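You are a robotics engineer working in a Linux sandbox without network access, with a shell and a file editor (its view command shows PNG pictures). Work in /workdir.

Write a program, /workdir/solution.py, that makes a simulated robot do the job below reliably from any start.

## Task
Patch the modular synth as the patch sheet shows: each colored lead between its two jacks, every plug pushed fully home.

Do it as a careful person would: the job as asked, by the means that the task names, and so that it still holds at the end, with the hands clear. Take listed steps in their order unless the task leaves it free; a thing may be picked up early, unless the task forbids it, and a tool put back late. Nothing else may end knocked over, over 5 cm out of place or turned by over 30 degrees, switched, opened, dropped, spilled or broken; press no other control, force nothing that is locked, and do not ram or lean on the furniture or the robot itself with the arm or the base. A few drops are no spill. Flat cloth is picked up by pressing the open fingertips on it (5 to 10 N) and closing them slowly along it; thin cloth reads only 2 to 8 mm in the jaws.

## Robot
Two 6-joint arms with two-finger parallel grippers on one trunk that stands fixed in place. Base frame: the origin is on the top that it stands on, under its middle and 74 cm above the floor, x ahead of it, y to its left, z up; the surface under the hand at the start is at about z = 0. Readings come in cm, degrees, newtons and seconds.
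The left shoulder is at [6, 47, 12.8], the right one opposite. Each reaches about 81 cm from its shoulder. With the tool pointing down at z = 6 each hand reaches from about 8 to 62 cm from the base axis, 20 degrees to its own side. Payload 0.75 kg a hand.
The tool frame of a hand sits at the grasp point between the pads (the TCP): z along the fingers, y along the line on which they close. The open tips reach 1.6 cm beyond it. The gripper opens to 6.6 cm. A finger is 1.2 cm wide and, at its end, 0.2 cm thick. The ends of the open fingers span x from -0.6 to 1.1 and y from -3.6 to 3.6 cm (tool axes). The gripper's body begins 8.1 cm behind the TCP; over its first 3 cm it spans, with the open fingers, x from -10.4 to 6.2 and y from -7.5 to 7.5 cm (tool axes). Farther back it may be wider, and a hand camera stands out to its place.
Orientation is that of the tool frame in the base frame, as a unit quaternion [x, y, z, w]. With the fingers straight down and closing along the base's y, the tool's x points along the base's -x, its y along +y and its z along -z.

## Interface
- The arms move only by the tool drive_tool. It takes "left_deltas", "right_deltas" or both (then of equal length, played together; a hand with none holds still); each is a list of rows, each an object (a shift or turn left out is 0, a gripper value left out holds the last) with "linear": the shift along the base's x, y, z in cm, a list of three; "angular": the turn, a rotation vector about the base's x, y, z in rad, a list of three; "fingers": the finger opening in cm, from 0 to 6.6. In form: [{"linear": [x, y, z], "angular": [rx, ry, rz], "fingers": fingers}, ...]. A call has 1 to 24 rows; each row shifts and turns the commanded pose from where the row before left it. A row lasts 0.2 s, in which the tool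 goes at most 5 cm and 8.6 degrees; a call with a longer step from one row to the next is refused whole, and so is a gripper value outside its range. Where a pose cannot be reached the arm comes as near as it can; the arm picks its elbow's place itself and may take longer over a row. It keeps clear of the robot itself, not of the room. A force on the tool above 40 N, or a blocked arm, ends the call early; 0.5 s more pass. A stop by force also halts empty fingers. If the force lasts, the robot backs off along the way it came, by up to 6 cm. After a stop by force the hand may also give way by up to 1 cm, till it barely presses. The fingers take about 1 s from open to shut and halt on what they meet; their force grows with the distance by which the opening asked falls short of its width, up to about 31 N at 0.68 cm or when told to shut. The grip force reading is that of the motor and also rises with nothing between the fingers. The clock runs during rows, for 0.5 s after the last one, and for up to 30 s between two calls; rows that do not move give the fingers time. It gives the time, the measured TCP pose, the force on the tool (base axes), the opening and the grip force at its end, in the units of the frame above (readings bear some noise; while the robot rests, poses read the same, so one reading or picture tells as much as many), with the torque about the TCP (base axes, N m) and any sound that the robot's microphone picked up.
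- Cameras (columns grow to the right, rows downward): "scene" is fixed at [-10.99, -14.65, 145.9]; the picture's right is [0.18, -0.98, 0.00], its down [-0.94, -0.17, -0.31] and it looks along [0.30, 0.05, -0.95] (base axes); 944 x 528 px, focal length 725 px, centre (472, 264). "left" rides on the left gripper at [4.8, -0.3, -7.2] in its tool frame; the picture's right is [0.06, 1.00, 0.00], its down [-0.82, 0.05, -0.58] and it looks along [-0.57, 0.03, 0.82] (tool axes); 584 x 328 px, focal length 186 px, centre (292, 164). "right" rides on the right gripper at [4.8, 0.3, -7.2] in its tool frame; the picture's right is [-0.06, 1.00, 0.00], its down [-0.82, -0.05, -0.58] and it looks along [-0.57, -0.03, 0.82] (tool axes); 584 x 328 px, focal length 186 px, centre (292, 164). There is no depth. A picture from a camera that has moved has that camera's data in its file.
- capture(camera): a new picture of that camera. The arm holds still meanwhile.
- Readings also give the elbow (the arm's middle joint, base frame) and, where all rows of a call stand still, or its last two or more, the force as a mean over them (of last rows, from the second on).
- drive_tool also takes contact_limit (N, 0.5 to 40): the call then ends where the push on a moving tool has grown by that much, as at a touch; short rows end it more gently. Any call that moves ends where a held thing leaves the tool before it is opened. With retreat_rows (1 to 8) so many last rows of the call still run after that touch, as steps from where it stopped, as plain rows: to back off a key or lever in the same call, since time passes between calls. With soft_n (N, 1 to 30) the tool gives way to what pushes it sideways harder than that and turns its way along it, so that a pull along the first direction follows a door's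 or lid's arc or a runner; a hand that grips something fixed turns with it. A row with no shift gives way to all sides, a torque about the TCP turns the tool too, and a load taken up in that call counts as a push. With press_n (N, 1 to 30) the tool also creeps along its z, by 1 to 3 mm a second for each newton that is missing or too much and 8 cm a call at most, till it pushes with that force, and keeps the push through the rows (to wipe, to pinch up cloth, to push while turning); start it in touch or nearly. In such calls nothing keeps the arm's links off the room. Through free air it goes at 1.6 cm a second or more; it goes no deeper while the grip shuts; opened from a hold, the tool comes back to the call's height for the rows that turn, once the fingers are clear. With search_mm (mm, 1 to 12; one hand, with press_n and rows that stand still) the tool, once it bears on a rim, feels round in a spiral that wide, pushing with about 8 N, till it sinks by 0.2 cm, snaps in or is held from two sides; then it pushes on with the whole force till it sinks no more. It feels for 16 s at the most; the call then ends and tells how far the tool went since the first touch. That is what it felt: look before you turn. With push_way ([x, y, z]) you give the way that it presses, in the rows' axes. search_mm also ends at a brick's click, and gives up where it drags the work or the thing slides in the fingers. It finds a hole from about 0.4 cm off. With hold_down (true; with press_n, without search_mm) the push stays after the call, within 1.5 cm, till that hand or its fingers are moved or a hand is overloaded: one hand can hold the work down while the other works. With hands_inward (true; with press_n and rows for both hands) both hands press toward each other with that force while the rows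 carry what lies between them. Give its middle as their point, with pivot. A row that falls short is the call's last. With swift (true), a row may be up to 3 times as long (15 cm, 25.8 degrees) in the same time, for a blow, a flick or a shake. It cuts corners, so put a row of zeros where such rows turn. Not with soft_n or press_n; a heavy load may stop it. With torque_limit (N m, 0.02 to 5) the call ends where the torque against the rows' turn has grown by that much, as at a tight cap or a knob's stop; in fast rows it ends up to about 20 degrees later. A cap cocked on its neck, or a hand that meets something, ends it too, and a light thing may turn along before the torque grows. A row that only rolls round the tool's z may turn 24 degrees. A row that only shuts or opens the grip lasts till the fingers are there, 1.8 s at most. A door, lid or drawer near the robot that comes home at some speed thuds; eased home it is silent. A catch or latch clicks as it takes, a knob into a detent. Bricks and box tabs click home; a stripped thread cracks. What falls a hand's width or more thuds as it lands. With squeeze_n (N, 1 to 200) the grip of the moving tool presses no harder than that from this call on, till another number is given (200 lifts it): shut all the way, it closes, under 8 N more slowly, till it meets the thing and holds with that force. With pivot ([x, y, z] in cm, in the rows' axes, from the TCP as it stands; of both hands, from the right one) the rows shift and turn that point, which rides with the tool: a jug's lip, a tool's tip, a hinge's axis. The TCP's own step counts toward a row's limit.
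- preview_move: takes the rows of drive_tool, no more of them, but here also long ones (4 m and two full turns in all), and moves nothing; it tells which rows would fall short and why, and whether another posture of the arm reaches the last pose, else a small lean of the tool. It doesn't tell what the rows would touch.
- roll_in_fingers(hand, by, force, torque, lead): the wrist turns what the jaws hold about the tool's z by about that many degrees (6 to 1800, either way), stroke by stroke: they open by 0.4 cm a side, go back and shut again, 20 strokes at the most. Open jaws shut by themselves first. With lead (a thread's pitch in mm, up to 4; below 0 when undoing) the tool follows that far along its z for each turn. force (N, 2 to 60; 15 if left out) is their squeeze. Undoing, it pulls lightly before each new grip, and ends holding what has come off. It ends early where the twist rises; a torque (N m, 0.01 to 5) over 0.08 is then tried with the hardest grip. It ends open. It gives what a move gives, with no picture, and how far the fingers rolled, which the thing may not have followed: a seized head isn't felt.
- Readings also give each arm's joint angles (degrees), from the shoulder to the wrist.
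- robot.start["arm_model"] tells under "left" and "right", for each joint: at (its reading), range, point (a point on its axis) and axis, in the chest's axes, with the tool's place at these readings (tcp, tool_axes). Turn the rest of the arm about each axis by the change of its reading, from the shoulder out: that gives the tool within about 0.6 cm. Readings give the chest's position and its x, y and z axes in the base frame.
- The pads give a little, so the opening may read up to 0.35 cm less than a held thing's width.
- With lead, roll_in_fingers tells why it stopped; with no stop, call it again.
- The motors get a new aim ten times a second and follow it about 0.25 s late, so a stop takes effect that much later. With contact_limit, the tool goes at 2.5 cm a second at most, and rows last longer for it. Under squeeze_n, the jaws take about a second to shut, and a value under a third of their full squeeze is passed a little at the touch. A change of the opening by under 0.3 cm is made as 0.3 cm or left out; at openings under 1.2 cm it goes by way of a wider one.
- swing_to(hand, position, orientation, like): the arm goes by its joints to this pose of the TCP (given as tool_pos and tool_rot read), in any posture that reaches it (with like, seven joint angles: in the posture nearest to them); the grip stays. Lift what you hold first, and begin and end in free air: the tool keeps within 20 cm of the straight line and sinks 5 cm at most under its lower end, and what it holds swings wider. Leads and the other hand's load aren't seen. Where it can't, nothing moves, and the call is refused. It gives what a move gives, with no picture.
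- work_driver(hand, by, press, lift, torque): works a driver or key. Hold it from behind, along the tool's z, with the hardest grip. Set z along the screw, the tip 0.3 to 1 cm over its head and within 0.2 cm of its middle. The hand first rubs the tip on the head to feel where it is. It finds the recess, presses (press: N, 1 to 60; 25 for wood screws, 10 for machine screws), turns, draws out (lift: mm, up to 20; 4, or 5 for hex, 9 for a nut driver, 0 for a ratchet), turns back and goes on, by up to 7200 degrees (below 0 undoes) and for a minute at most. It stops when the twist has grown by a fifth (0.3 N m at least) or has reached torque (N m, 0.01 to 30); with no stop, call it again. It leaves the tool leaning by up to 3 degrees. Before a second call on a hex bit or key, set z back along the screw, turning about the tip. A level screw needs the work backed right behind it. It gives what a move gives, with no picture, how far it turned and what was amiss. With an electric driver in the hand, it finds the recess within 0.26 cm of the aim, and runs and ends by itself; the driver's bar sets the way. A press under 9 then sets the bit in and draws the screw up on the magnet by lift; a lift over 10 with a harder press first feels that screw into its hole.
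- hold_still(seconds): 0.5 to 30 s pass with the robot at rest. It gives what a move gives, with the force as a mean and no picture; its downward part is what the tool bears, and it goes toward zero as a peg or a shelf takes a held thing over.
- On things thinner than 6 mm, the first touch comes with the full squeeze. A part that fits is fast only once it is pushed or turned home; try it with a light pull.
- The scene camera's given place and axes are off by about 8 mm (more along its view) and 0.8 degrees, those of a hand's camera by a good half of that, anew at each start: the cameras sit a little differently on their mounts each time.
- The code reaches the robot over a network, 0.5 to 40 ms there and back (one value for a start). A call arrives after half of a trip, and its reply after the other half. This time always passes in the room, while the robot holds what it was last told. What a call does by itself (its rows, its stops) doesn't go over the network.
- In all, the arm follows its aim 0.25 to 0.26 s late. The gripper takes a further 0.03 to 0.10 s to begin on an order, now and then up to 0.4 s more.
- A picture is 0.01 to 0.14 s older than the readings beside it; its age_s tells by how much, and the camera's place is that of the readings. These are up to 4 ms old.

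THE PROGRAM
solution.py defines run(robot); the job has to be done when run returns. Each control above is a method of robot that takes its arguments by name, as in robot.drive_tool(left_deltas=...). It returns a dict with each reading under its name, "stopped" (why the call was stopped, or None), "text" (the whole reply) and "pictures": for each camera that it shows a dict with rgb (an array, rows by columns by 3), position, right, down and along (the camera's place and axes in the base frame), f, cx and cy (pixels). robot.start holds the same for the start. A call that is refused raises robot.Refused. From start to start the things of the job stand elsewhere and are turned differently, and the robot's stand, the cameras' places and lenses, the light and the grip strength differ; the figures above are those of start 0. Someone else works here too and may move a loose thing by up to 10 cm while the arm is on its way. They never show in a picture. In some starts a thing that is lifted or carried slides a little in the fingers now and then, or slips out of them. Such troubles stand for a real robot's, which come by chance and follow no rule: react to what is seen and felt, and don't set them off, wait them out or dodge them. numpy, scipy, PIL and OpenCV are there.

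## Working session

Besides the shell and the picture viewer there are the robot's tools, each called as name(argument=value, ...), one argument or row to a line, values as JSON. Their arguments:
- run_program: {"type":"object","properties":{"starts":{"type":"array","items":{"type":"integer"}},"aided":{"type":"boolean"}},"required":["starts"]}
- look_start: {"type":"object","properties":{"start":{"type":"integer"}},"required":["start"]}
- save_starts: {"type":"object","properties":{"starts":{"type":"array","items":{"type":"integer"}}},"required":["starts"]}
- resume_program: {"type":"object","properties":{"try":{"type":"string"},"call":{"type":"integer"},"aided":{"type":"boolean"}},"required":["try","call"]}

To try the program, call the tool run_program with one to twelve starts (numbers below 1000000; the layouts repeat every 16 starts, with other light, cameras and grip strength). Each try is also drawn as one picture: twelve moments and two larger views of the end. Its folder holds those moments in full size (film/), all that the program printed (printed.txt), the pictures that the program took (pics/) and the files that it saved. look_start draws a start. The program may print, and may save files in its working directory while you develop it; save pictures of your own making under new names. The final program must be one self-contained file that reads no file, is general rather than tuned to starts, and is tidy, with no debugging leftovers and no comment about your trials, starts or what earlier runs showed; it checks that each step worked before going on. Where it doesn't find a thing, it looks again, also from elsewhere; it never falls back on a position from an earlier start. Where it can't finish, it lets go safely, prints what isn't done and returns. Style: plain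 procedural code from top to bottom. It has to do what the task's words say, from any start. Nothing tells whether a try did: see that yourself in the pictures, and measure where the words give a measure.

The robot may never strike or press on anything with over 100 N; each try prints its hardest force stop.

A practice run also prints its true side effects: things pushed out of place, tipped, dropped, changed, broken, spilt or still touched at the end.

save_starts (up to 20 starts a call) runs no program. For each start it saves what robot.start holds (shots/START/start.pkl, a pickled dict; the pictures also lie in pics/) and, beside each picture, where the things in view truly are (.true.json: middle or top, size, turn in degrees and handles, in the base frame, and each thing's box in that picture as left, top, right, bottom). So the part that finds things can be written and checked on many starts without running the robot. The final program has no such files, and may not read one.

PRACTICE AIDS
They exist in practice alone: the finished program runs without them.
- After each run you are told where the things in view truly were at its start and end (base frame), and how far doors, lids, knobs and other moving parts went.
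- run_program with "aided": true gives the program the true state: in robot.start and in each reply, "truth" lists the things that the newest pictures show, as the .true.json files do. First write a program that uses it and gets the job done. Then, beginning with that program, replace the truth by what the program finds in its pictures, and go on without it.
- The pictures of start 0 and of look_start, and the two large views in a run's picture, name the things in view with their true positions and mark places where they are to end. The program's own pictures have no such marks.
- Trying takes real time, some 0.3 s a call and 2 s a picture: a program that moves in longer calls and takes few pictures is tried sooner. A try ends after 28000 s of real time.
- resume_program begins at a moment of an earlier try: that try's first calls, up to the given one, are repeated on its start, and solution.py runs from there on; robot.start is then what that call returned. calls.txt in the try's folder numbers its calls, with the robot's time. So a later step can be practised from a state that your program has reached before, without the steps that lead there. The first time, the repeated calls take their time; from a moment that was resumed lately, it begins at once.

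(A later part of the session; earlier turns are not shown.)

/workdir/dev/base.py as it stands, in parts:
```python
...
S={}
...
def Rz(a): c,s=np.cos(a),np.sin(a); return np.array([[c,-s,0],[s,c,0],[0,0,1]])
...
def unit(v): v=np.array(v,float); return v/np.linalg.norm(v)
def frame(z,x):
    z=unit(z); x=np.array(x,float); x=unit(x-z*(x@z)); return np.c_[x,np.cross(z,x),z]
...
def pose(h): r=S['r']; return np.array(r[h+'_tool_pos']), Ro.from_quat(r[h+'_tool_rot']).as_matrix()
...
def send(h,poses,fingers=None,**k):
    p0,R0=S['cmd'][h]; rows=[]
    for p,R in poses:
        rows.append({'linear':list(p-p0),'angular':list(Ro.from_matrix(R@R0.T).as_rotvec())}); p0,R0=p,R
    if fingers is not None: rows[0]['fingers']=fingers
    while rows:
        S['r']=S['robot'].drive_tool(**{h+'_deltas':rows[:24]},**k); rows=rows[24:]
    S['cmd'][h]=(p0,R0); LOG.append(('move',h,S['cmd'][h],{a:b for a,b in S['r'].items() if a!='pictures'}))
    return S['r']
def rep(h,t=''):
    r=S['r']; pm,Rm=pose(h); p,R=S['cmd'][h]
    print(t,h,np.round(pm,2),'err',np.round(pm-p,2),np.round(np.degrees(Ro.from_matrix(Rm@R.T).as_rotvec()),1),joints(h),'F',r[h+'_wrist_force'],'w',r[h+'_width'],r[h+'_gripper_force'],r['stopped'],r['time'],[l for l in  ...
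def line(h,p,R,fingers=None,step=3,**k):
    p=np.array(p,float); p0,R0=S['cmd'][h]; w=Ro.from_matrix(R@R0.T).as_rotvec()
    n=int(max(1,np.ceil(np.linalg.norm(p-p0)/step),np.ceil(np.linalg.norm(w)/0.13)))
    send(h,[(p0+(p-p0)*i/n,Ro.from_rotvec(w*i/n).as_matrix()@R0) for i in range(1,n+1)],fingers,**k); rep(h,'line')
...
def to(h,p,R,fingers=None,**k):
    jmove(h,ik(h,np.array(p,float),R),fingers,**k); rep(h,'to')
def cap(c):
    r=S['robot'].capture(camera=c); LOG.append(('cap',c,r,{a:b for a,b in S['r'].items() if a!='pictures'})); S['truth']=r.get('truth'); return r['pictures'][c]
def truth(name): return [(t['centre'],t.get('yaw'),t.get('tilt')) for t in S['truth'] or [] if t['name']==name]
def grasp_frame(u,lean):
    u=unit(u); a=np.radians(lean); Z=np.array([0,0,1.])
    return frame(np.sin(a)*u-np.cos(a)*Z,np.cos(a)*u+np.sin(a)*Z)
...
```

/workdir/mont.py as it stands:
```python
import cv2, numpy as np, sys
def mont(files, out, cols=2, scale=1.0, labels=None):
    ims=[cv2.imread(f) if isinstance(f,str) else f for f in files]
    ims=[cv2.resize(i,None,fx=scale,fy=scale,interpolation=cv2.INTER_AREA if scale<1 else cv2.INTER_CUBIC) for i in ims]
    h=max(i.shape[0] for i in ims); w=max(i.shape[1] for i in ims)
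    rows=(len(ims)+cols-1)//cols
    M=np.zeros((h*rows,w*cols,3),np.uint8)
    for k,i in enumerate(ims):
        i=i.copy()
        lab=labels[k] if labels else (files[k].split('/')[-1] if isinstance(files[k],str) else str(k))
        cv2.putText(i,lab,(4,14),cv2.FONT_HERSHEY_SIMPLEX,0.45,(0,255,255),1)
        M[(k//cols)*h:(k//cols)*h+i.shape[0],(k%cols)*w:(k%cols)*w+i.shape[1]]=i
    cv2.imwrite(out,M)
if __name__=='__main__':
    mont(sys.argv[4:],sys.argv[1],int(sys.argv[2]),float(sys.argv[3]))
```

run_program(
  starts=[0],
  aided=true,
)

```text
start 0: the program ran to its end; ended at 42 s after 54 calls; force stops 0; side effects: none; picture: runs/005_start0/film.png
truly, at the start (base frame, cm): yellow patch lead middle [40.0, 25.9, 0.8]; yellow plug middle [38.0, 38.7, 0.7], turned -180.0 degrees; yellow plug middle [42.1, 38.7, 0.7], turned 179.0 degrees; green patch lead middle [35.7, -48.3, 0.4]; green plug middle [23.8, -53.6, 0.7], turned -75.0 degrees; green plug middle [22.7, -49.7, 0.7], turned -74.0 degrees; red patch lead middle [36.3, -43.0, 0.6]; red plug middle [23.4, -45.4, 0.7], turned -90.0 degrees; red plug middle [23.4, -40.6, 0.7], turned -99.0 degrees; blue patch lead middle [29.9, 24.5, 0.6]; blue plug middle [30.5, 37.5, 0.7], turned 168.0 degrees; blue plug middle [34.7, 36.6, 0.7], turned 164.0 degrees; orange patch lead middle [43.9, 23.8, 0.5]; orange plug middle [46.5, 36.6, 0.7], turned 158.0 degrees; orange plug middle [50.5, 35.0, 0.7], turned 155.0 degrees; modular synth middle [31.3, -9.3, 3.8], turned -100.0 degrees
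truly, at the end (base frame, cm): yellow patch lead middle [40.0, 25.9, 0.8]; yellow plug middle [38.0, 38.7, 0.7], turned -180.0 degrees; yellow plug middle [42.1, 38.7, 0.7], turned 179.0 degrees; green patch lead middle [35.7, -48.3, 0.4]; green plug middle [23.8, -53.6, 0.7], turned -75.0 degrees; green plug middle [22.7, -49.7, 0.7], turned -74.0 degrees; red patch lead middle [36.3, -43.0, 0.6]; red plug middle [23.4, -45.4, 0.7], turned -90.0 degrees; red plug middle [23.4, -40.6, 0.7], turned -99.0 degrees; blue patch lead middle [29.9, 24.5, 0.6]; blue plug middle [30.5, 37.5, 0.7], turned 168.0 degrees; blue plug middle [34.7, 36.6, 0.7], turned 164.0 degrees; orange patch lead middle [43.9, 23.8, 0.5]; orange plug middle [46.5, 36.6, 0.7], turned 158.0 degrees; orange plug middle [50.5, 35.0, 0.7], turned 155.0 degrees; modular synth middle [31.3, -9.3, 3.8], turned -100.0 degrees
2  0.59  0.79  0.49] [-1.4, 0.4, -1.6] [-0.01, 0.09, -0.04]
1.5 [-0.1 -0.5  0.6  0.5  0.9  0.4] [-0.15 -0.65  0.73  0.52  0.79  0.54] [-1.3, 0.4, -2.5] [-0.03, 0.08, -0.07]
1 [-0.1 -0.6  0.7  0.6  0.8  0.4] [-0.16 -0.64  0.77  0.59  0.69  0.43] [-0.2, 1.1, -1.9] [0.0, 0.05, -0.08]
0.5 [-0.1 -0.3  0.6  0.6  0.9  0.4] [-0.17 -0.4   0.68  0.56  0.81  0.49] [-0.9, 1.1, -3.1] [-0.03, 0.09, -0.04]
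0 [ 0.2 -0.4  0.6  0.6  1.   0.2] [ 0.14 -0.45  0.63  0.62  0.86  0.24] [-0.9, 1.1, -3.0] [-0.02, 0.1, -0.1]
-0.5 [-0.  -0.3  0.5  0.7  1.   0.1] [ 0.02 -0.37  0.51  0.64  0.89  0.16] [0.1, 0.6, -3.2] [-0.02, 0.06, -0.07]
-1 [-0.2 -0.5  0.6  0.7  0.9 -0.2] [-0.24 -0.54  0.67  0.71  0.78 -0.08] [-1.0, 0.3, -2.1] [-0.01, 0.04, -0.05]
-1.5 [-0.  -0.2  0.5  0.7  1.1  0.1] [-0.   -0.36  0.57  0.68  0.94  0.21] [-0.5, 0.0, -2.3] [-0.03, 0.03, -0.07]
-2 [-0.1 -0.4  0.6  0.6  0.9  0.1] [-0.09 -0.45  0.66  0.67  0.82  0.15] [-0.3, 0.9, -2.9] [-0.03, 0.1, -0.04]
-2.5 [-0.2 -0.2  0.5  0.6  1.1  0. ] [-0.29 -0.25  0.52  0.7   0.99  0.09] [-1.5, 0.9, -2.3] [0.01, 0.08, -0.06]
-3 [-0.3 -0.2  0.5  0.9  1.  -0.1] [-0.2  -0.31  0.58  0.92  0.87  0.03] [-1.0, 1.1, -2.6] [0.0, 0.06, -0.04]
-2 [-0.8 -1.1 -0.5  0.5  0.8 -0.9] [-0.9  -1.19 -0.41  0.58  0.63 -0.82] [0.7, -0.5, 0.9] [-0.02, -0.06, 0.07]
-1 [-0.9 -1.1 -0.6  0.5  0.7 -0.7] [-0.96 -1.22 -0.54  0.55  0.64 -0.68] [0.8, -1.0, 2.0] [-0.01, -0.11, 0.09]
0 [-0.7 -1.3 -0.6  0.2  0.6 -0.5] [-0.73 -1.36 -0.51  0.26  0.54 -0.45] [1.2, -0.5, 1.7] [0.0, -0.08, 0.1]
1 [-0.8 -1.4 -0.6  0.4  0.8 -0.5] [-0.85 -1.49 -0.51  0.41  0.65 -0.44] [1.6, 0.8, 2.2] [0.01, -0.08, 0.1]
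2 [-0.6 -1.5 -0.6  0.3  0.7 -0.2] [-0.59 -1.51 -0.57  0.3   0.67 -0.12] [0.9, 0.0, 1.5] [0.02, -0.12, 0.11]
line right [ 25.6  -40.87   5.51] err [0.03 0.07 0.81] [ 0.6 -0.9  0.1] [  7.8   5.4 126.7  10.   81.1  11.8] F [1.3, 0.2, 1.7] w 3.4 0.1 None 39.9 []
line right [ 25.54 -40.83   2.93] err [-0.03  0.11  0.73] [ 0.3 -0.7 -0.6] [  7.8   9.  128.3  10.3  75.9  11.6] F [0.8, 1.0, 2.1] w 3.4 0.0 None 40.6 []
line right [ 25.59 -40.88   2.12] err [0.02 0.06 2.42] [ 0.6 -0.6 -0.4] [  7.6  10.5 128.5  10.4  74.4  10.9] F [-1.6, -1.1, -0.1] w 3.4 0.0 stopped in row 4 (right hand): the force on the tool changed by as much as was asked; the commanded pose now lies on the row's line, as far along as the tool got 42.0 ["stopped in row 4 (right hand): the force on the tool changed by as much as was asked; the commanded pose now lies on the row's line, as far along as the tool got"]
```

```bash
cd /workdir; head -33 runs/005_start0/printed.txt | cut -c1-170;  python3 mont.py v/a.png 3 1.1 $(ls runs/005_start0/pics/*.png | grep -v scene | grep -v 000_)
```

```text
 right [ 30.1  -19.87  20.03] err [0.1  0.13 0.03] [-0.2  0.4  0.2] [ 69.6 -10.5 118.3 -47.4  63.3  88.2] F [2.8, 4.0, 1.6] w 6.6 0.1 None 2.0 []
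0.5 [-0.2 -0.3 -0.1 -0.4 -0.2 -0.5] [-0.22 -0.39 -0.01 -0.36 -0.3  -0.5 ] [2.0, 1.7, 1.0] [0.0, -0.03, 0.11]
1 [-0.4 -0.8 -0.2 -0.2 -0.4 -1. ] [-0.35 -0.86 -0.02 -0.37 -0.37 -0.83] [1.2, 0.8, 2.0] [0.02, -0.05, 0.09]
1.5 [-0.1 -0.8 -0.3 -0.3  0.1 -0.9] [-0.13 -0.88 -0.16 -0.34  0.06 -0.77] [1.0, -0.5, 2.4] [-0.02, -0.09, 0.11]
2 [-0.1 -0.9 -0.2 -0.3  0.  -0.7] [-0.05 -0.94 -0.09 -0.34  0.04 -0.6 ] [1.1, -0.7, 0.9] [-0.01, -0.08, 0.08]
2.5 [-0.1 -0.9 -0.3 -0.4 -0.1 -0.8] [-0.06 -0.96 -0.13 -0.54 -0.04 -0.54] [0.5, 1.3, 1.3] [-0.02, -0.04, 0.08]
3 [-0.1 -0.8 -0.4 -0.4  0.2 -0.8] [-0.14 -0.76 -0.33 -0.37  0.23 -0.72] [1.1, 0.4, 2.1] [0.01, -0.07, 0.1]
2.5 [ 0.4 -0.2  0.1  0.1  0.4 -0.3] [ 0.32 -0.25  0.14  0.11  0.46 -0.28] [0.2, 1.2, -0.9] [-0.01, 0.02, -0.08]
2 [ 0.5 -0.   0.6  0.   0.3 -0.3] [ 0.55 -0.01  0.69 -0.06  0.37 -0.09] [-1.5, 1.3, -1.9] [0.05, 0.05, -0.12]
1.5 [ 0.5 -0.   0.9  0.1  0.3 -0.3] [ 0.51 -0.08  0.97  0.12  0.34 -0.32] [-1.4, 0.2, -3.5] [0.04, 0.08, -0.12]
1 [ 0.6 -0.2  0.9 -0.2 -0.1 -0.2] [ 0.56 -0.2   0.99 -0.25 -0.01 -0.09] [-0.6, 0.8, -3.1] [-0.01, 0.04, -0.09]
0.5 [ 0.6  0.1  0.8  0.   0.2 -0.1] [ 0.6   0.02  0.95 -0.05  0.24 -0.01] [-1.2, -0.4, -3.6] [0.02, 0.04, -0.11]
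0 [ 0.5  0.2  0.7  0.2  0.2 -0.5] [ 0.5   0.14  0.76  0.02  0.31 -0.4 ] [0.4, 0.6, -2.2] [-0.02, 0.04, -0.05]
-0.5 [ 0.5 -0.   0.9 -0.3  0.  -0.2] [ 0.58 -0.08  1.04 -0.36  0.03 -0.1 ] [-0.9, -0.1, -3.4] [0.05, 0.05, -0.08]
-1 [ 0.4  0.1  0.9  0.   0.  -0.5] [ 0.43 -0.02  1.05 -0.04 -0.13 -0.38] [-0.4, -0.6, -3.2] [0.0, 0.06, -0.12]
-1.5 [ 0.6  0.4  0.8 -0.1  0.2 -0.1] [ 0.63  0.36  0.84 -0.18  0.33  0.03] [-0.2, 0.7, -1.9] [0.01, 0.08, -0.07]
-2 [ 0.5  0.3  0.7  0.   0.1 -0.3] [ 0.55  0.3   0.81 -0.14  0.19 -0.12] [-2.1, 0.5, -2.1] [0.04, 0.08, -0.1]
-2.5 [ 0.5  0.2  0.8  0.   0.  -0.3] [ 0.59  0.13  0.95 -0.11  0.07 -0.14] [-0.1, 0.5, -2.1] [0.02, 0.09, -0.09]
-3 [0.6 0.5 0.6 0.  0.1 0. ] [ 0.57  0.4   0.77 -0.01  0.07  0.11] [-0.9, -0.2, -2.0] [0.03, 0.11, -0.1]
-2 [-0.2 -0.5 -0.3 -0.3 -0.2 -0.8] [-0.17 -0.56 -0.22 -0.42 -0.07 -0.62] [0.8, -0.5, 3.1] [-0.04, -0.07, 0.09]
-1 [-0.2 -0.7 -0.4 -0.3 -0.2 -0.7] [-0.27 -0.77 -0.31 -0.24 -0.25 -0.66] [1.0, 0.2, 2.2] [-0.02, -0.07, 0.07]
0 [-0.  -0.7 -0.2 -0.5 -0.1 -0.6] [-0.02 -0.83 -0.1  -0.53 -0.07 -0.49] [1.1, 0.1, 0.9] [-0.04, -0.06, 0.14]
1 [-0.1 -0.9 -0.1 -0.5 -0.2 -0.7] [-0.16 -0.95 -0.09 -0.47 -0.12 -0.76] [0.1, 0.7, 2.7] [-0.02, -0.02, 0.12]
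2 [-0.2 -1.  -0.1 -0.4 -0.2 -1. ] [-0.26 -1.18 -0.01 -0.31 -0.28 -1.  ] [0.7, -0.9, 1.8] [-0.03, -0.06, 0.13]
 right [ 26.15 -41.91  10.68] err [0.15 0.09 0.68] [ 0.3 -1.4 -0.3] [  9.   -0.1 121.3   5.4  92.1   7.9] F [0.0, 1.0, 1.5] w 6.6 0.0 None 22.1 []
0.5 [-0.5 -1.3 -0.5  0.4  0.8 -0.3] [-0.51 -1.31 -0.43  0.37  0.77 -0.17] [1.0, 0.4, 1.5] [-0.02, -0.15, 0.06]
1 [-0.6 -1.2 -0.5  0.2  0.7 -0.5] [-0.67 -1.31 -0.39  0.25  0.52 -0.48] [0.8, -0.5, 1.3] [0.02, -0.09, 0.06]
1.5 [-0.7 -1.4 -0.5  0.3  0.6 -0.2] [-0.74 -1.47 -0.4   0.29  0.58 -0.11] [1.8, -0.5, 0.7] [0.03, -0.1, 0.06]
2 [-0.7 -1.5 -0.3  0.3  0.5 -0.2] [-0.64 -1.65 -0.19  0.29  0.33 -0.08] [0.7, 0.2, 1.1] [0.04, -0.07, 0.07]
2.5 [-0.7 -1.5 -0.3  0.2  0.6 -0.3] [-0.69 -1.66 -0.23  0.26  0.43 -0.17] [1.9, -0.4, 0.4] [0.02, -0.06, 0.1]
3 [-0.7 -1.4 -0.4  0.2  0.6 -0.3] [-0.69 -1.56 -0.35  0.17  0.5  -0.21] [0.5, -1.2, 1.5] [0.0, -0.1, 0.06]
2.5 [-0.1 -0.9  0.1  0.6  1.1  0.3] [-0.16 -1.04  0.15  0.58  0.99  0.34] [-0.5, 0.7, 0.0] [-0.04, 0.07, -0.05]
2 [-0.  -0.4  0.5  0.6  1.   0.4] [ 0.   -0.5   0.62  0.59  0.79  0.49] [-1.4, 0.4, -1.6] [-0.01, 0.09, -0.04]
```

View /workdir/v/a.png

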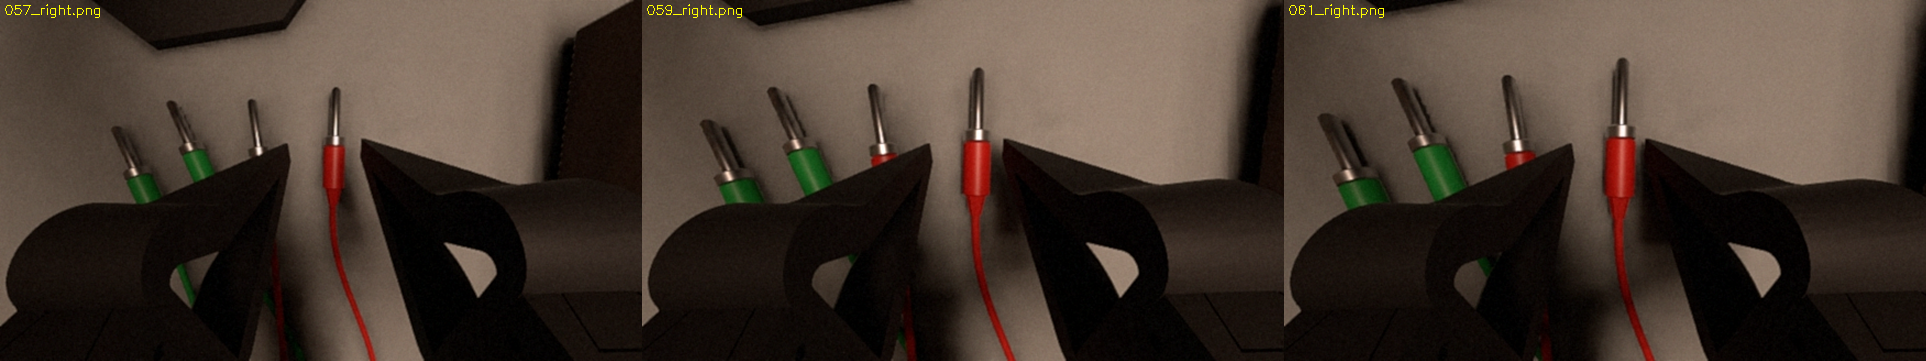

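```bash
cd /workdir; python3 - <<'E'
s=open('dev/base.py').read()
s=s.replace("""    while rows:
        S['r']=S['robot'].drive_tool(**{h+'_deltas':rows[:24]},**k); rows=rows[24:]
""","""    ps=S['cmd'][h][0]
    while rows:
        S['r']=S['robot'].drive_tool(**{h+'_deltas':rows[:24]},**k); rows=rows[24:]
        if S['r']['stopped']:
            d=p0-ps
            if np.linalg.norm(d)>1e-6: d=unit(d); p0=ps+d*(d@(pose(h)[0]-ps))
            break
""")
s+='''
def jack(X,Y,synth=([31.3,-9.3],-10)):
    return np.r_[synth[0],6.0]+Rz(np.radians(synth[1]))@[X,Y,0]
def ins_frame(head,lean):
    f=np.array([np.cos(np.radians(head)),np.sin(np.radians(head)),0]); a=np.radians(lean); Z=np.array([0,0,1.])
    return frame(np.cos(a)*f-np.sin(a)*Z,-np.cos(a)*Z-np.sin(a)*f)
def still(h,n=3,fingers=None,**k):
    send(h,[S['cmd'][h]]*n,fingers,**k); rep(h,'still')
'''
open('dev/base.py','w').write(s)
E
cat > dev/e3.py <<'E'
def main(robot):
    h='right'
    to('left',[25,30,25],frame([0,0,-1],[-1,0,0]))
    to(h,[26,-42,14],grasp_frame([-1,0,0],35))
    u=np.array([-np.cos(np.radians(9)),np.sin(np.radians(9)),0]); R=grasp_frame(u,35)
    g=np.array([23.4,-40.6,0.7])-2.8*u
    line(h,g+[0,0,4],R,fingers=3.4)
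    line(h,g+[0,0,-1],R,contact_limit=4,step=0.5); cap('right')
    line(h,S['cmd'][h][0]+[0,0,0.0],R)
    still(h,6,0); cap('right'); print(truth('red plug'))
    line(h,g+[0,0,5],R); cap('right'); print(truth('red plug'))
    line(h,g+[0,0,15],R); cap('right'); cap('scene'); print(truth('red plug'))
    R=ins_frame(15,35)
    to(h,[20,-25,18],R); cap('right'); cap('scene'); print(truth('red plug'))
    J=jack(-1.2,5.25); print(J)
    to(h,J+[-8,0,12],R); cap('right'); cap('scene'); print(truth('red plug'))
    to(h,J+[-1,0,8],R); cap('right'); cap('scene'); print(truth('red plug'))
    to('left',[27,14,14],frame([0.2,-0.9,-0.45],[0,0,1])); cap('left'); print(S['truth'])
E
cat dev/base.py dev/e3.py > solution.py
```

```text
(no output)
```

run_program(
  starts=[0],
  aided=true,
)

```text
start 0: the program ran to its end; ended at 25 s after 24 calls; force stops 0; side effects: modular red lead b is still touched; picture: runs/006_start0/film.png
truly, at the start (base frame, cm): yellow patch lead middle [40.0, 25.9, 0.8]; yellow plug middle [38.0, 38.7, 0.7], turned -180.0 degrees; yellow plug middle [42.1, 38.7, 0.7], turned 179.0 degrees; green patch lead middle [35.7, -48.3, 0.4]; green plug middle [23.8, -53.6, 0.7], turned -75.0 degrees; green plug middle [22.7, -49.7, 0.7], turned -74.0 degrees; red patch lead middle [36.3, -43.0, 0.6]; red plug middle [23.4, -45.4, 0.7], turned -90.0 degrees; red plug middle [23.4, -40.6, 0.7], turned -99.0 degrees; blue patch lead middle [29.9, 24.5, 0.6]; blue plug middle [30.5, 37.5, 0.7], turned 168.0 degrees; blue plug middle [34.7, 36.6, 0.7], turned 164.0 degrees; orange patch lead middle [43.9, 23.8, 0.5]; orange plug middle [46.5, 36.6, 0.7], turned 158.0 degrees; orange plug middle [50.5, 35.0, 0.7], turned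 155.0 degrees; modular synth middle [31.3, -9.3, 3.8], turned -100.0 degrees
truly, at the end (base frame, cm): yellow patch lead middle [40.0, 25.9, 0.8]; yellow plug middle [38.0, 38.7, 0.7], turned -180.0 degrees; yellow plug middle [42.1, 38.7, 0.7], turned 179.0 degrees; green patch lead middle [35.7, -48.3, 0.4]; green plug middle [23.8, -53.7, 0.7], turned -75.0 degrees; green plug middle [22.7, -49.7, 0.7], turned -74.0 degrees; red patch lead middle [31.9, -12.8, 11.7]; red plug middle [26.0, -29.9, 2.4], turned 72.0 degrees; red plug middle [29.3, -1.8, 11.8], turned -52.0 degrees; blue patch lead middle [29.9, 24.5, 0.6]; blue plug middle [30.5, 37.5, 0.7], turned 168.0 degrees; blue plug middle [34.7, 36.6, 0.7], turned 164.0 degrees; orange patch lead middle [43.9, 23.8, 0.5]; orange plug middle [46.5, 36.6, 0.7], turned 158.0 degrees; orange plug middle [50.5, 35.0, 0.7], turned 155.0 degrees; modular synth middle [31.3, -9.3, 3.8], turned -100.0 degrees
.24 31.4 None 20.5 []
[([26.0, -29.9, 2.4], 72.0, 47), ([29.3, -1.7, 11.9], -52.0, 2)]
to left [27.19 14.02 14.61] err [0.19 0.02 0.61] [ 1.  -0.1  0.6] [ 42.5 -10.2 141.3 106.2  31.4  53.8] F [1.1, 0.5, 2.1] w 6.6 0.1 None 24.9 []
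[{'name': 'yellow patch lead', 'centre': [40.0, 25.9, 0.8], 'corners': [[42.0, 34.8, 0.7], [38.0, 34.8, 0.7], [38.2, 18.7, 0.4], [41.8, 18.5, 1.0]], 'top_z': 1.2}, {'name': 'yellow plug', 'centre': [38.0, 38.7, 0.7], 'size': [1.4, 1.4, 6.2], 'yaw': -180.0, 'tilt': 90, 'foot_top_z': [-0.3, 1.7]}, {'name': 'yellow plug', 'centre': [42.1, 38.7, 0.7], 'size': [1.4, 1.4, 6.2], 'yaw': 179.0, 'tilt': 90, 'foot_top_z': [-0.3, 1.7]}, {'name': 'green patch lead', 'centre': [35.7, -48.3, 0.4], 'corners': [[42.1, -44.4, 0.6], [26.5, -48.7, 0.7], [27.6, -52.7, 0.7], [43.2, -47.8, 0.2]], 'top_z': 0.7}, {'name': 'green plug', 'centre': [23.8, -53.7, 0.7], 'size': [1.4, 1.4, 6.2], 'yaw': -75.0, 'tilt': 90, 'foot_top_z': [-0.1, 1.5]}, {'name': 'green plug', 'centre': [22.7, -49.7, 0.7], 'size': [1.4, 1.4, 6.2], 'yaw': -74.0, 'tilt': 90, 'foot_top_z': [-0.2, 1.5]}, {'name': 'red patch lead', 'centre': [31.9, -12.8, 11.7], 'corners': [[29.3, -1.7, 15.7], [26.8, -27.2, 5.1], [26.8, -27.2, 5.1], [32.8, -4.1, 17.3]], 'top_z': 18.5}, {'name': 'red plug', 'centre': [26.0, -29.9, 2.4], 'size': [1.4, 1.4, 6.2], 'yaw': 72.0, 'tilt': 47, 'foot_top_z': [-0.2, 5.1]}, {'name': 'red plug', 'centre': [29.3, -1.8, 11.8], 'size': [1.4, 1.4, 6.2], 'yaw': -52.0, 'tilt': 2, 'foot_top_z': [8.6, 14.9]}, {'name': 'blue patch lead', 'centre': [29.9, 24.5, 0.6], 'corners': [[29.7, 33.7, 0.7], [27.0, 17.5, 0.2], [30.5, 17.0, 0.5], [33.6, 32.9, 0.7]], 'top_z': 0.8}, {'name': 'blue plug', 'centre': [30.5, 37.5, 0.7], 'size': [1.4, 1.4, 6.2], 'yaw': 168.0, 'tilt': 90, 'foot_top_z': [-0.3, 1.7]}, {'name': 'blue plug', 'centre': [34.7, 36.6, 0.7], 'size': [1.4, 1.4, 6.2], 'yaw': 164.0, 'tilt': 90, 'foot_top_z': [-0.3, 1.7]}, {'name': 'orange patch lead', 'centre': [43.9, 23.8, 0.5], 'corners': [[45.0, 32.9, 0.7], [39.8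, 17.7, 0.2], [43.6, 16.4, 0.4], [48.9, 31.5, 0.7]], 'top_z': 0.7}, {'name': 'orange plug', 'centre': [46.5, 36.6, 0.7], 'size': [1.4, 1.4, 6.2], 'yaw': 158.0, 'tilt': 90, 'foot_top_z': [-0.3, 1.7]}, {'name': 'orange plug', 'centre': [50.5, 35.0, 0.7], 'size': [1.4, 1.4, 6.2], 'yaw': 155.0, 'tilt': 90, 'foot_top_z': [-0.3, 1.7]}, {'name': 'modular synth', 'centre': [31.3, -9.3, 3.8], 'size': [37.0, 18.4, 7.6], 'yaw': -100.0, 'tilt': 0, 'foot_top_z': [0.0, 7.6]}]
```

```bash
cd /workdir; cat > last.sh <<'E'
d=$(ls -d runs/* | tail -1); echo $d
python3 mont.py v/a.png 3 ${1:-1.1} $(ls $d/pics/*.png | grep -v scene | grep -v /000_) 2>/dev/null
python3 mont.py v/b.png 2 1.0 $(ls $d/pics/*scene.png | grep -v /000_) 2>/dev/null
E
sh last.sh; head -16 runs/006_start0/printed.txt | cut -c1-200
```

```text
runs/006_start0
to left [25.17 29.85 25.47] err [ 0.17 -0.15  0.47] [-0.2  0.   0.2] [ 41.7 -19.1 104.6   0.2  94.4  41.8] F [2.3, -1.6, 2.3] w 6.6 0.1 None 1.8 []
to right [ 26.11 -41.79  14.43] err [0.11 0.21 0.43] [ 0.3 -0.3 -0.6] [  9.   -2.8 116.8   5.8 100.3   8.7] F [4.6, 1.0, 0.1] w 6.6 0.1 None 4.3 []
line right [ 26.17 -40.93   5.5 ] err [0.   0.11 0.8 ] [ 0.6 -1.1  0.2] [  7.5   6.  125.7   9.8  81.2  11.6] F [0.8, 0.8, 2.0] w 3.4 0.0 None 5.7 []
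line right [ 26.27 -40.97   2.11] err [0.1  0.07 0.  ] [ 0.7 -0.8 -0.5] [  7.2  11.3 127.2  10.3  74.8  10.6] F [-2.0, 0.2, -0.2] w 3.4 0.1 stopped in row 9 (right hand): the force on the tool changed
line right [ 26.27 -40.98   2.12] err [0.1  0.06 0.01] [ 0.7 -0.8 -0.4] [  7.2  11.3 127.2  10.3  74.9  10.6] F [-1.2, -0.2, 0.2] w 3.4 0.0 None 8.8 []
still right [ 26.26 -41.03   2.11] err [0.09 0.01 0.  ] [ 0.4 -0.7 -0.4] [  7.2  11.3 127.2  10.1  74.9  10.9] F [0.7, 0.0, 1.1] w 1.24 31.1 None 10.9 []
[([23.4, -45.4, 0.7], -90.0, 90), ([23.4, -41.3, 0.7], -95.0, 90)]
line right [ 25.89 -41.01   5.32] err [-0.28  0.03 -0.38] [ 0.6 -0.1 -0.5] [  7.2   6.5 126.   10.   81.4  11.9] F [-0.9, -0.4, -3.0] w 1.24 30.6 None 11.9 []
[([23.4, -45.5, 0.7], -90.0, 90), ([23.1, -41.3, 3.9], -95.0, 91)]
line right [ 26.25 -41.03  15.18] err [ 0.08  0.01 -0.52] [ 0.3 -0.1 -0.5] [  7.2  -3.5 116.2   9.9 101.   15.4] F [-1.1, -0.6, -3.7] w 1.24 31.6 None 13.2 []
[([23.4, -46.1, 0.7], -15.0, 89), ([23.4, -41.2, 13.8], -96.0, 91)]
to right [ 20.44 -25.02  17.84] err [ 0.44 -0.02 -0.16] [-0.2 -0.6  0.4] [ 94.7 -29.2 144.3 -60.9  67.9 105.6] F [0.7, 3.6, 0.5] w 1.24 31.5 None 17.3 []
[([27.8, -37.4, 1.4], 125.0, 68), ([20.0, -23.1, 15.9], -52.0, 2)]
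[31.03 -3.92  6.  ]
to right [22.95 -4.27 17.29] err [-0.08 -0.35 -0.71] [-0.3 -0.8  0.6] [ 88.4  10.3 104.7 -62.4  62.8 102.3] F [-1.0, -4.6, -1.3] w 1.24 31.5 None 19.3 []
[([26.7, -30.1, 2.4], 92.0, 47), ([22.2, -2.3, 15.4], -52.0, 2)]
```

View /workdir/v/a.png

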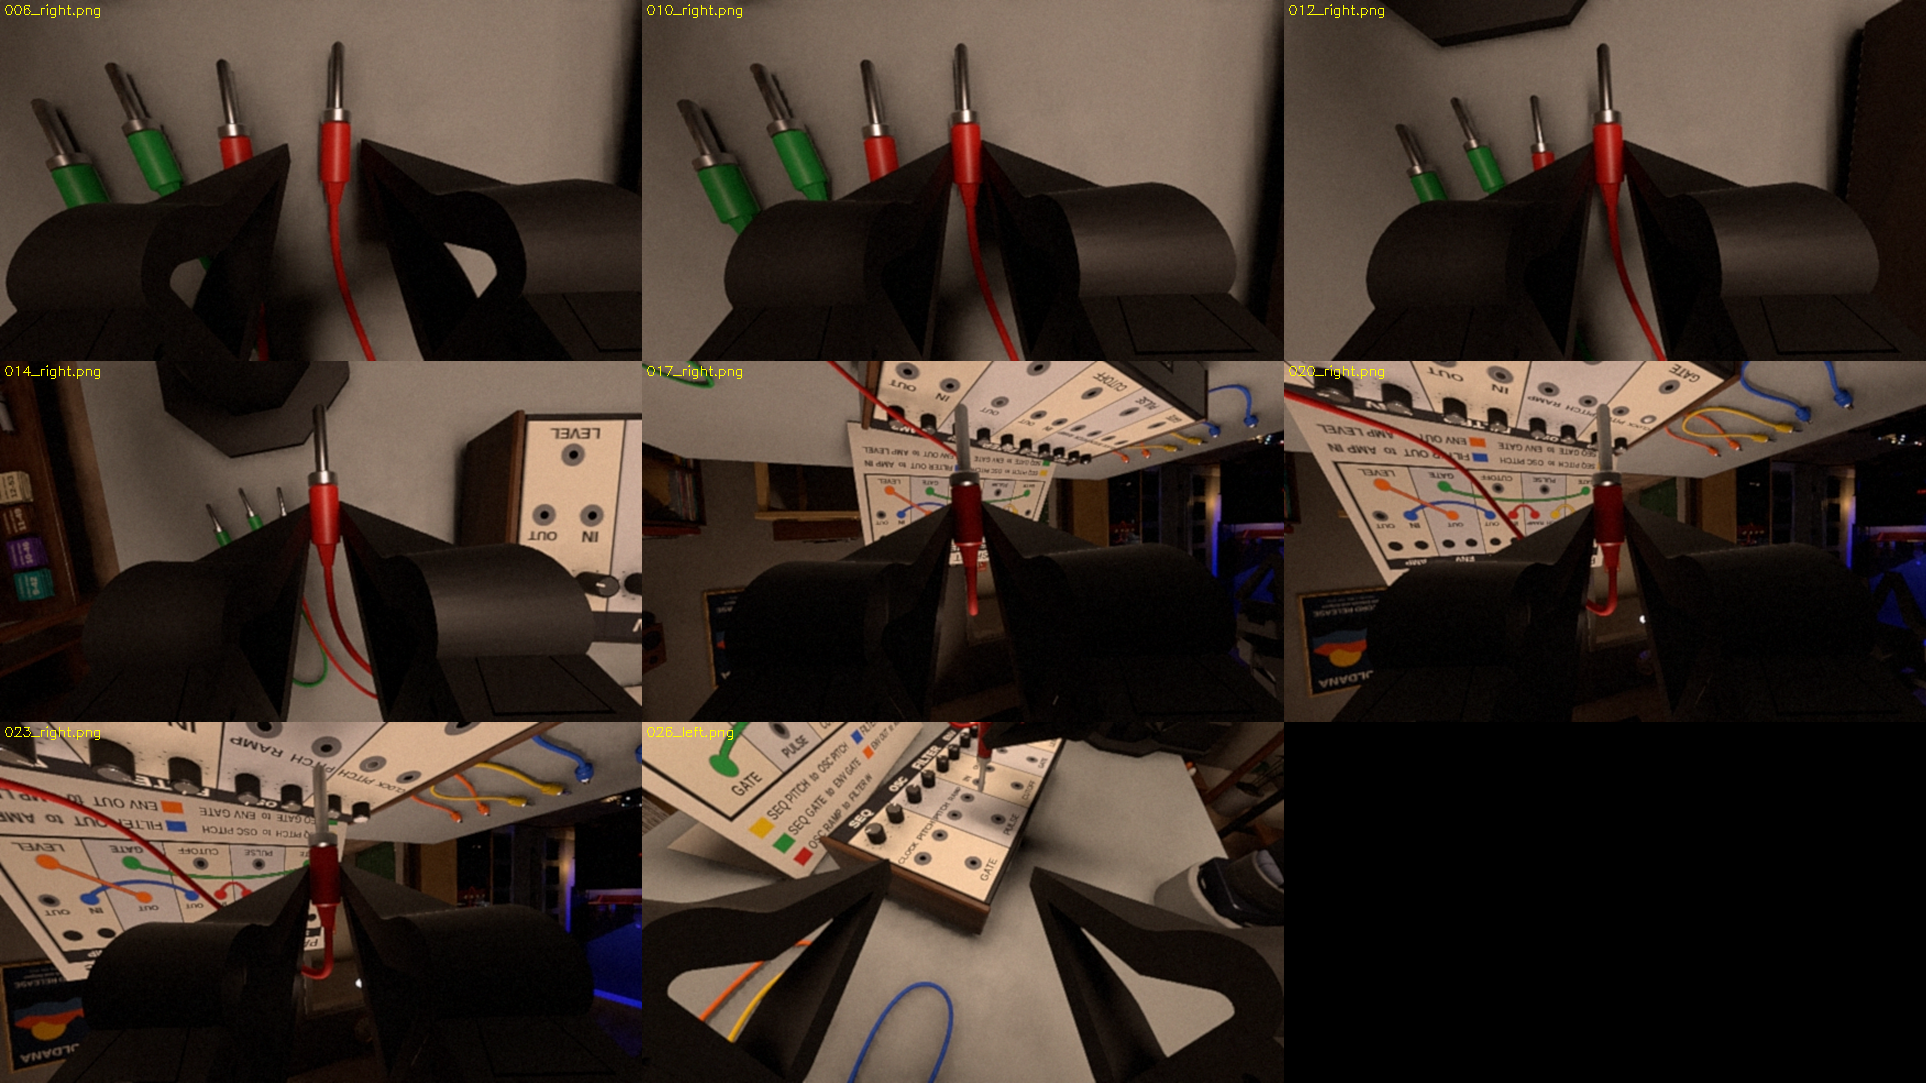

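View /workdir/v/b.png

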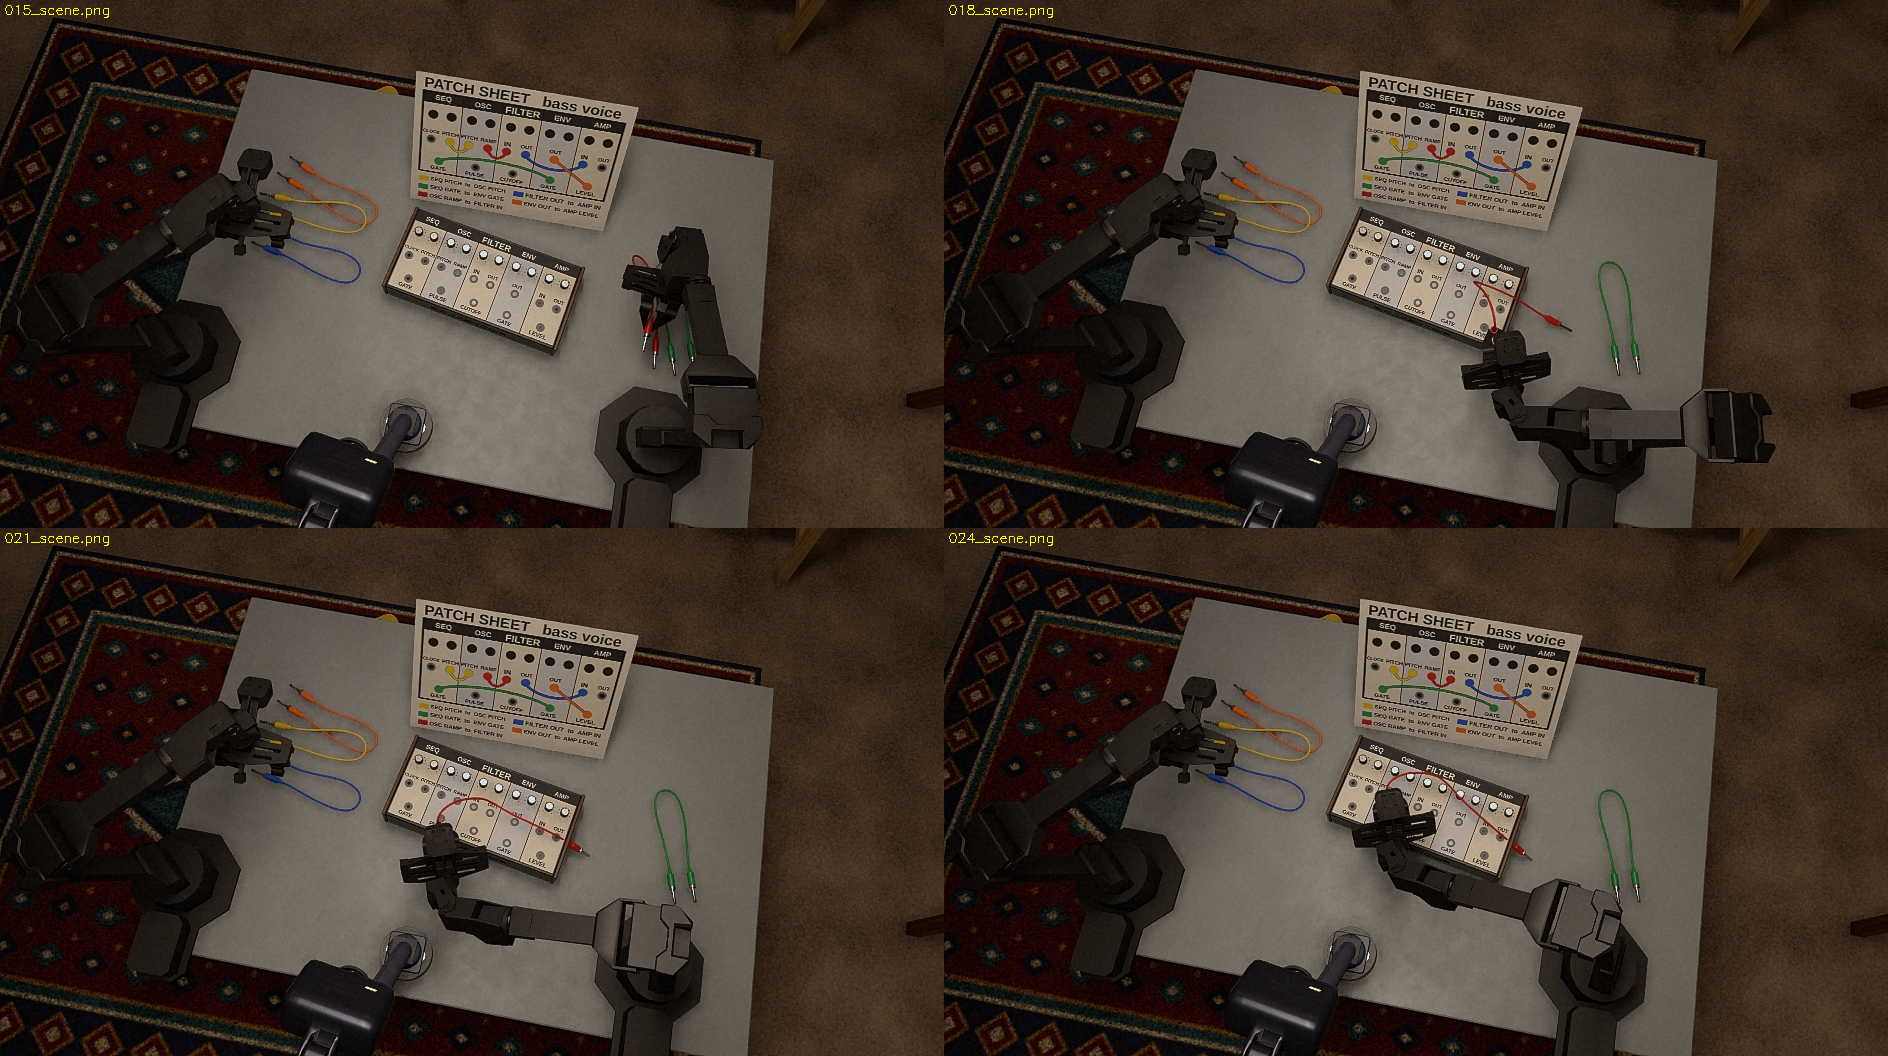

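```bash
cd /workdir; tail -3 runs/006_start0/calls.txt; cat > dev/e4.py <<'E'
def main(robot):
    h='right'
    J=jack(-1.2,5.25)
    def plug():
        cap('right'); cap('left'); t=max(truth('red plug'),key=lambda t:t[0][2]); print('   plug',np.round(np.array(t[0])-J,2),t[1:]); return np.array(t[0])
    for k in range(3):
        c=plug(); p,R=S['cmd'][h]
        line(h,p+(J+[0,0,3.8]-c),R)
    c=plug(); p,R=S['cmd'][h]
    line(h,p+[0,0,-2],R,contact_limit=4,step=0.3); plug()
    still(h,3,press_n=15,push_way=[0,0,-1],search_mm=5); plug()
    still(h,10,press_n=30,push_way=[0,0,-1]); plug()
    still(h,6,2.6); plug()
    p,R=pose(h); S['cmd'][h]=(p,R)
    line(h,p-R[:,2]*5,R); plug(); cap('scene')
E
cat dev/base.py dev/e4.py > solution.py
```

```text
22 20.6 s capture
23 24.9 s drive_tool
24 24.9 s capture
```

resume_program(
  try="006_start0",
  call=23,
  aided=true,
)

```text
start 0: the program ran to its end; ended at 41 s after 27 calls; force stops 0; side effects: none; picture: runs/007_start0/film.png
truly, at the start (base frame, cm): yellow patch lead middle [40.0, 25.9, 0.8]; yellow plug middle [38.0, 38.7, 0.7], turned -180.0 degrees; yellow plug middle [42.1, 38.7, 0.7], turned 179.0 degrees; green patch lead middle [35.7, -48.3, 0.4]; green plug middle [23.8, -53.6, 0.7], turned -75.0 degrees; green plug middle [22.7, -49.7, 0.7], turned -74.0 degrees; red patch lead middle [36.3, -43.0, 0.6]; red plug middle [23.4, -45.4, 0.7], turned -90.0 degrees; red plug middle [23.4, -40.6, 0.7], turned -99.0 degrees; blue patch lead middle [29.9, 24.5, 0.6]; blue plug middle [30.5, 37.5, 0.7], turned 168.0 degrees; blue plug middle [34.7, 36.6, 0.7], turned 164.0 degrees; orange patch lead middle [43.9, 23.8, 0.5]; orange plug middle [46.5, 36.6, 0.7],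 turned 158.0 degrees; orange plug middle [50.5, 35.0, 0.7], turned 155.0 degrees; modular synth middle [31.3, -9.3, 3.8], turned -100.0 degrees
truly, at the end (base frame, cm): yellow patch lead middle [40.0, 25.9, 0.8]; yellow plug middle [38.0, 38.7, 0.7], turned -180.0 degrees; yellow plug middle [42.1, 38.7, 0.7], turned 179.0 degrees; green patch lead middle [35.7, -48.3, 0.4]; green plug middle [23.8, -53.7, 0.7], turned -75.0 degrees; green plug middle [22.7, -49.7, 0.7], turned -74.0 degrees; red patch lead middle [33.9, -14.3, 9.6]; red plug middle [25.1, -29.7, 2.7], turned 38.0 degrees; red plug middle [31.0, -3.9, 7.4], turned -53.0 degrees; blue patch lead middle [29.9, 24.5, 0.6]; blue plug middle [30.5, 37.5, 0.7], turned 168.0 degrees; blue plug middle [34.7, 36.6, 0.7], turned 164.0 degrees; orange patch lead middle [43.9, 23.8, 0.5]; orange plug middle [46.5, 36.6, 0.7], turned 158.0 degrees; orange plug middle [50.5, 35.0, 0.7], turned 155.0 degrees; modular synth middle [31.3, -9.3, 3.8], turned -100.0 degrees
   plug [-1.73  2.12  5.8 ] (-52.0, 2)
line right [31.77 -5.77 11.41] err [-0.14  0.16 -0.39] [-0.5 -0.1  0.2] [ 75.   15.4 110.3 -73.5  47.8 108.9] F [0.1, 4.1, 1.6] w 1.24 31.1 None 25.9 []
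   plug [-0.23  0.22  3.3 ] (-53.0, 4)
line right [32.08 -6.04 11.38] err [-0.06  0.11 -0.92] [-0.7  0.2 -0.1] [ 74.4  15.2 110.5 -73.2  47.5 108.5] F [0.6, 4.4, -2.0] w 1.24 30.7 None 26.7 []
   plug [ 0.07 -0.08  3.3 ] (-54.0, 4)
line right [32.   -6.14 11.57] err [-0.07 -0.07 -1.23] [-0.9  0.4 -0.1] [ 74.4  14.8 110.5 -72.5  47.6 107.5] F [0.0, 1.6, -3.0] w 1.24 30.8 None 27.5 []
   plug [-0.03 -0.18  3.5 ] (-54.0, 4)
line right [32.12 -5.94 11.04] err [0.05 0.13 0.  ] [-0.1 -0.3  0.2] [ 74.4  15.6 111.  -75.   47.  110.6] F [2.8, 3.3, -2.0] w 1.24 31.6 stopped in row 7 (right hand): the force on the tool changed by as much as was asked; the commanded pose now lies on the row's line, as far along as the tool got 29.8 ["stopped in row 7 (right hand): the force on the tool changed by as much as was asked; the commanded pose now lies on the row's line, as far along as the tool got"]
   plug [0.07 0.12 2.9 ] (-53.0, 3)
still right [32.07 -5.92  9.95] err [ 0.    0.15 -1.09] [-1.4  0.3  0.2] [ 74.5  17.  110.8 -74.7  47.1 110.4] F [-1.4, -0.6, 0.3] w 1.24 30.6 stopped in row 3 (right hand): it sank and bears again, or is held from two sides; the commanded pose is now the measured one 35.3 ['the right tool went since the first touch: [-0.07, 0.03, -0.52]', 'stopped in row 3 (right hand): it sank and bears again, or is held from two sides; the commanded pose is now the measured one']
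   plug [0.07 0.02 1.8 ] (-53.0, 2)
still right [32.9  -5.82  8.1 ] err [ 0.83  0.25 -2.94] [ 0.5 -2.4 -0.7] [ 74.   20.4 112.  -82.7  47.2 120.3] F [-3.5, -7.5, 18.3] w 1.23 31.0 None 37.9 []
   plug [0.07 0.02 1.3 ] (-53.0, 1)
still right [32.7  -5.57  7.52] err [ 0.63  0.5  -3.52] [ 0.4 -1.8  0.2] [ 74.1  21.  112.  -83.2  46.2 120.6] F [-0.6, -2.0, 13.0] w 2.62 0.1 None 39.9 []
   plug [-0.03  0.02  1.4 ] (-53.0, 1)
line right [28.27 -6.91  7.91] err [-0.37 -0.17 -2.28] [-1.8  1.9 -0.1] [ 79.8  17.  116.1 -76.8  49.9 118.6] F [0.7, 4.4, -3.1] w 2.63 0.0 None 40.9 []
   plug [-0.03  0.02  1.4 ] (-53.0, 1)
```

```bash
cd /workdir; d=runs/007_start0; ls $d/pics/*.png | tr '\n' ' '; python3 - <<'E'
import glob,cv2
from mont import mont
d='runs/007_start0'
R=sorted(glob.glob(d+'/pics/*right.png'))[-6:]; L=sorted(glob.glob(d+'/pics/*left.png'))[-6:]
mont([cv2.imread(f)[0:200,150:450] for f in R]+[cv2.imread(f)[0:200,150:450] for f in L],'v/a.png',3,2.0,[f[-13:] for f in R+L])
E
```

```text
runs/007_start0/pics/029_right.png runs/007_start0/pics/030_left.png runs/007_start0/pics/032_right.png runs/007_start0/pics/033_left.png runs/007_start0/pics/035_right.png runs/007_start0/pics/036_left.png runs/007_start0/pics/038_right.png runs/007_start0/pics/039_left.png runs/007_start0/pics/041_right.png runs/007_start0/pics/042_left.png runs/007_start0/pics/045_right.png runs/007_start0/pics/046_left.png runs/007_start0/pics/048_right.png runs/007_start0/pics/049_left.png runs/007_start0/pics/051_right.png runs/007_start0/pics/052_left.png runs/007_start0/pics/055_right.png runs/007_start0/pics/056_left.png runs/007_start0/pics/057_scene.png 
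```

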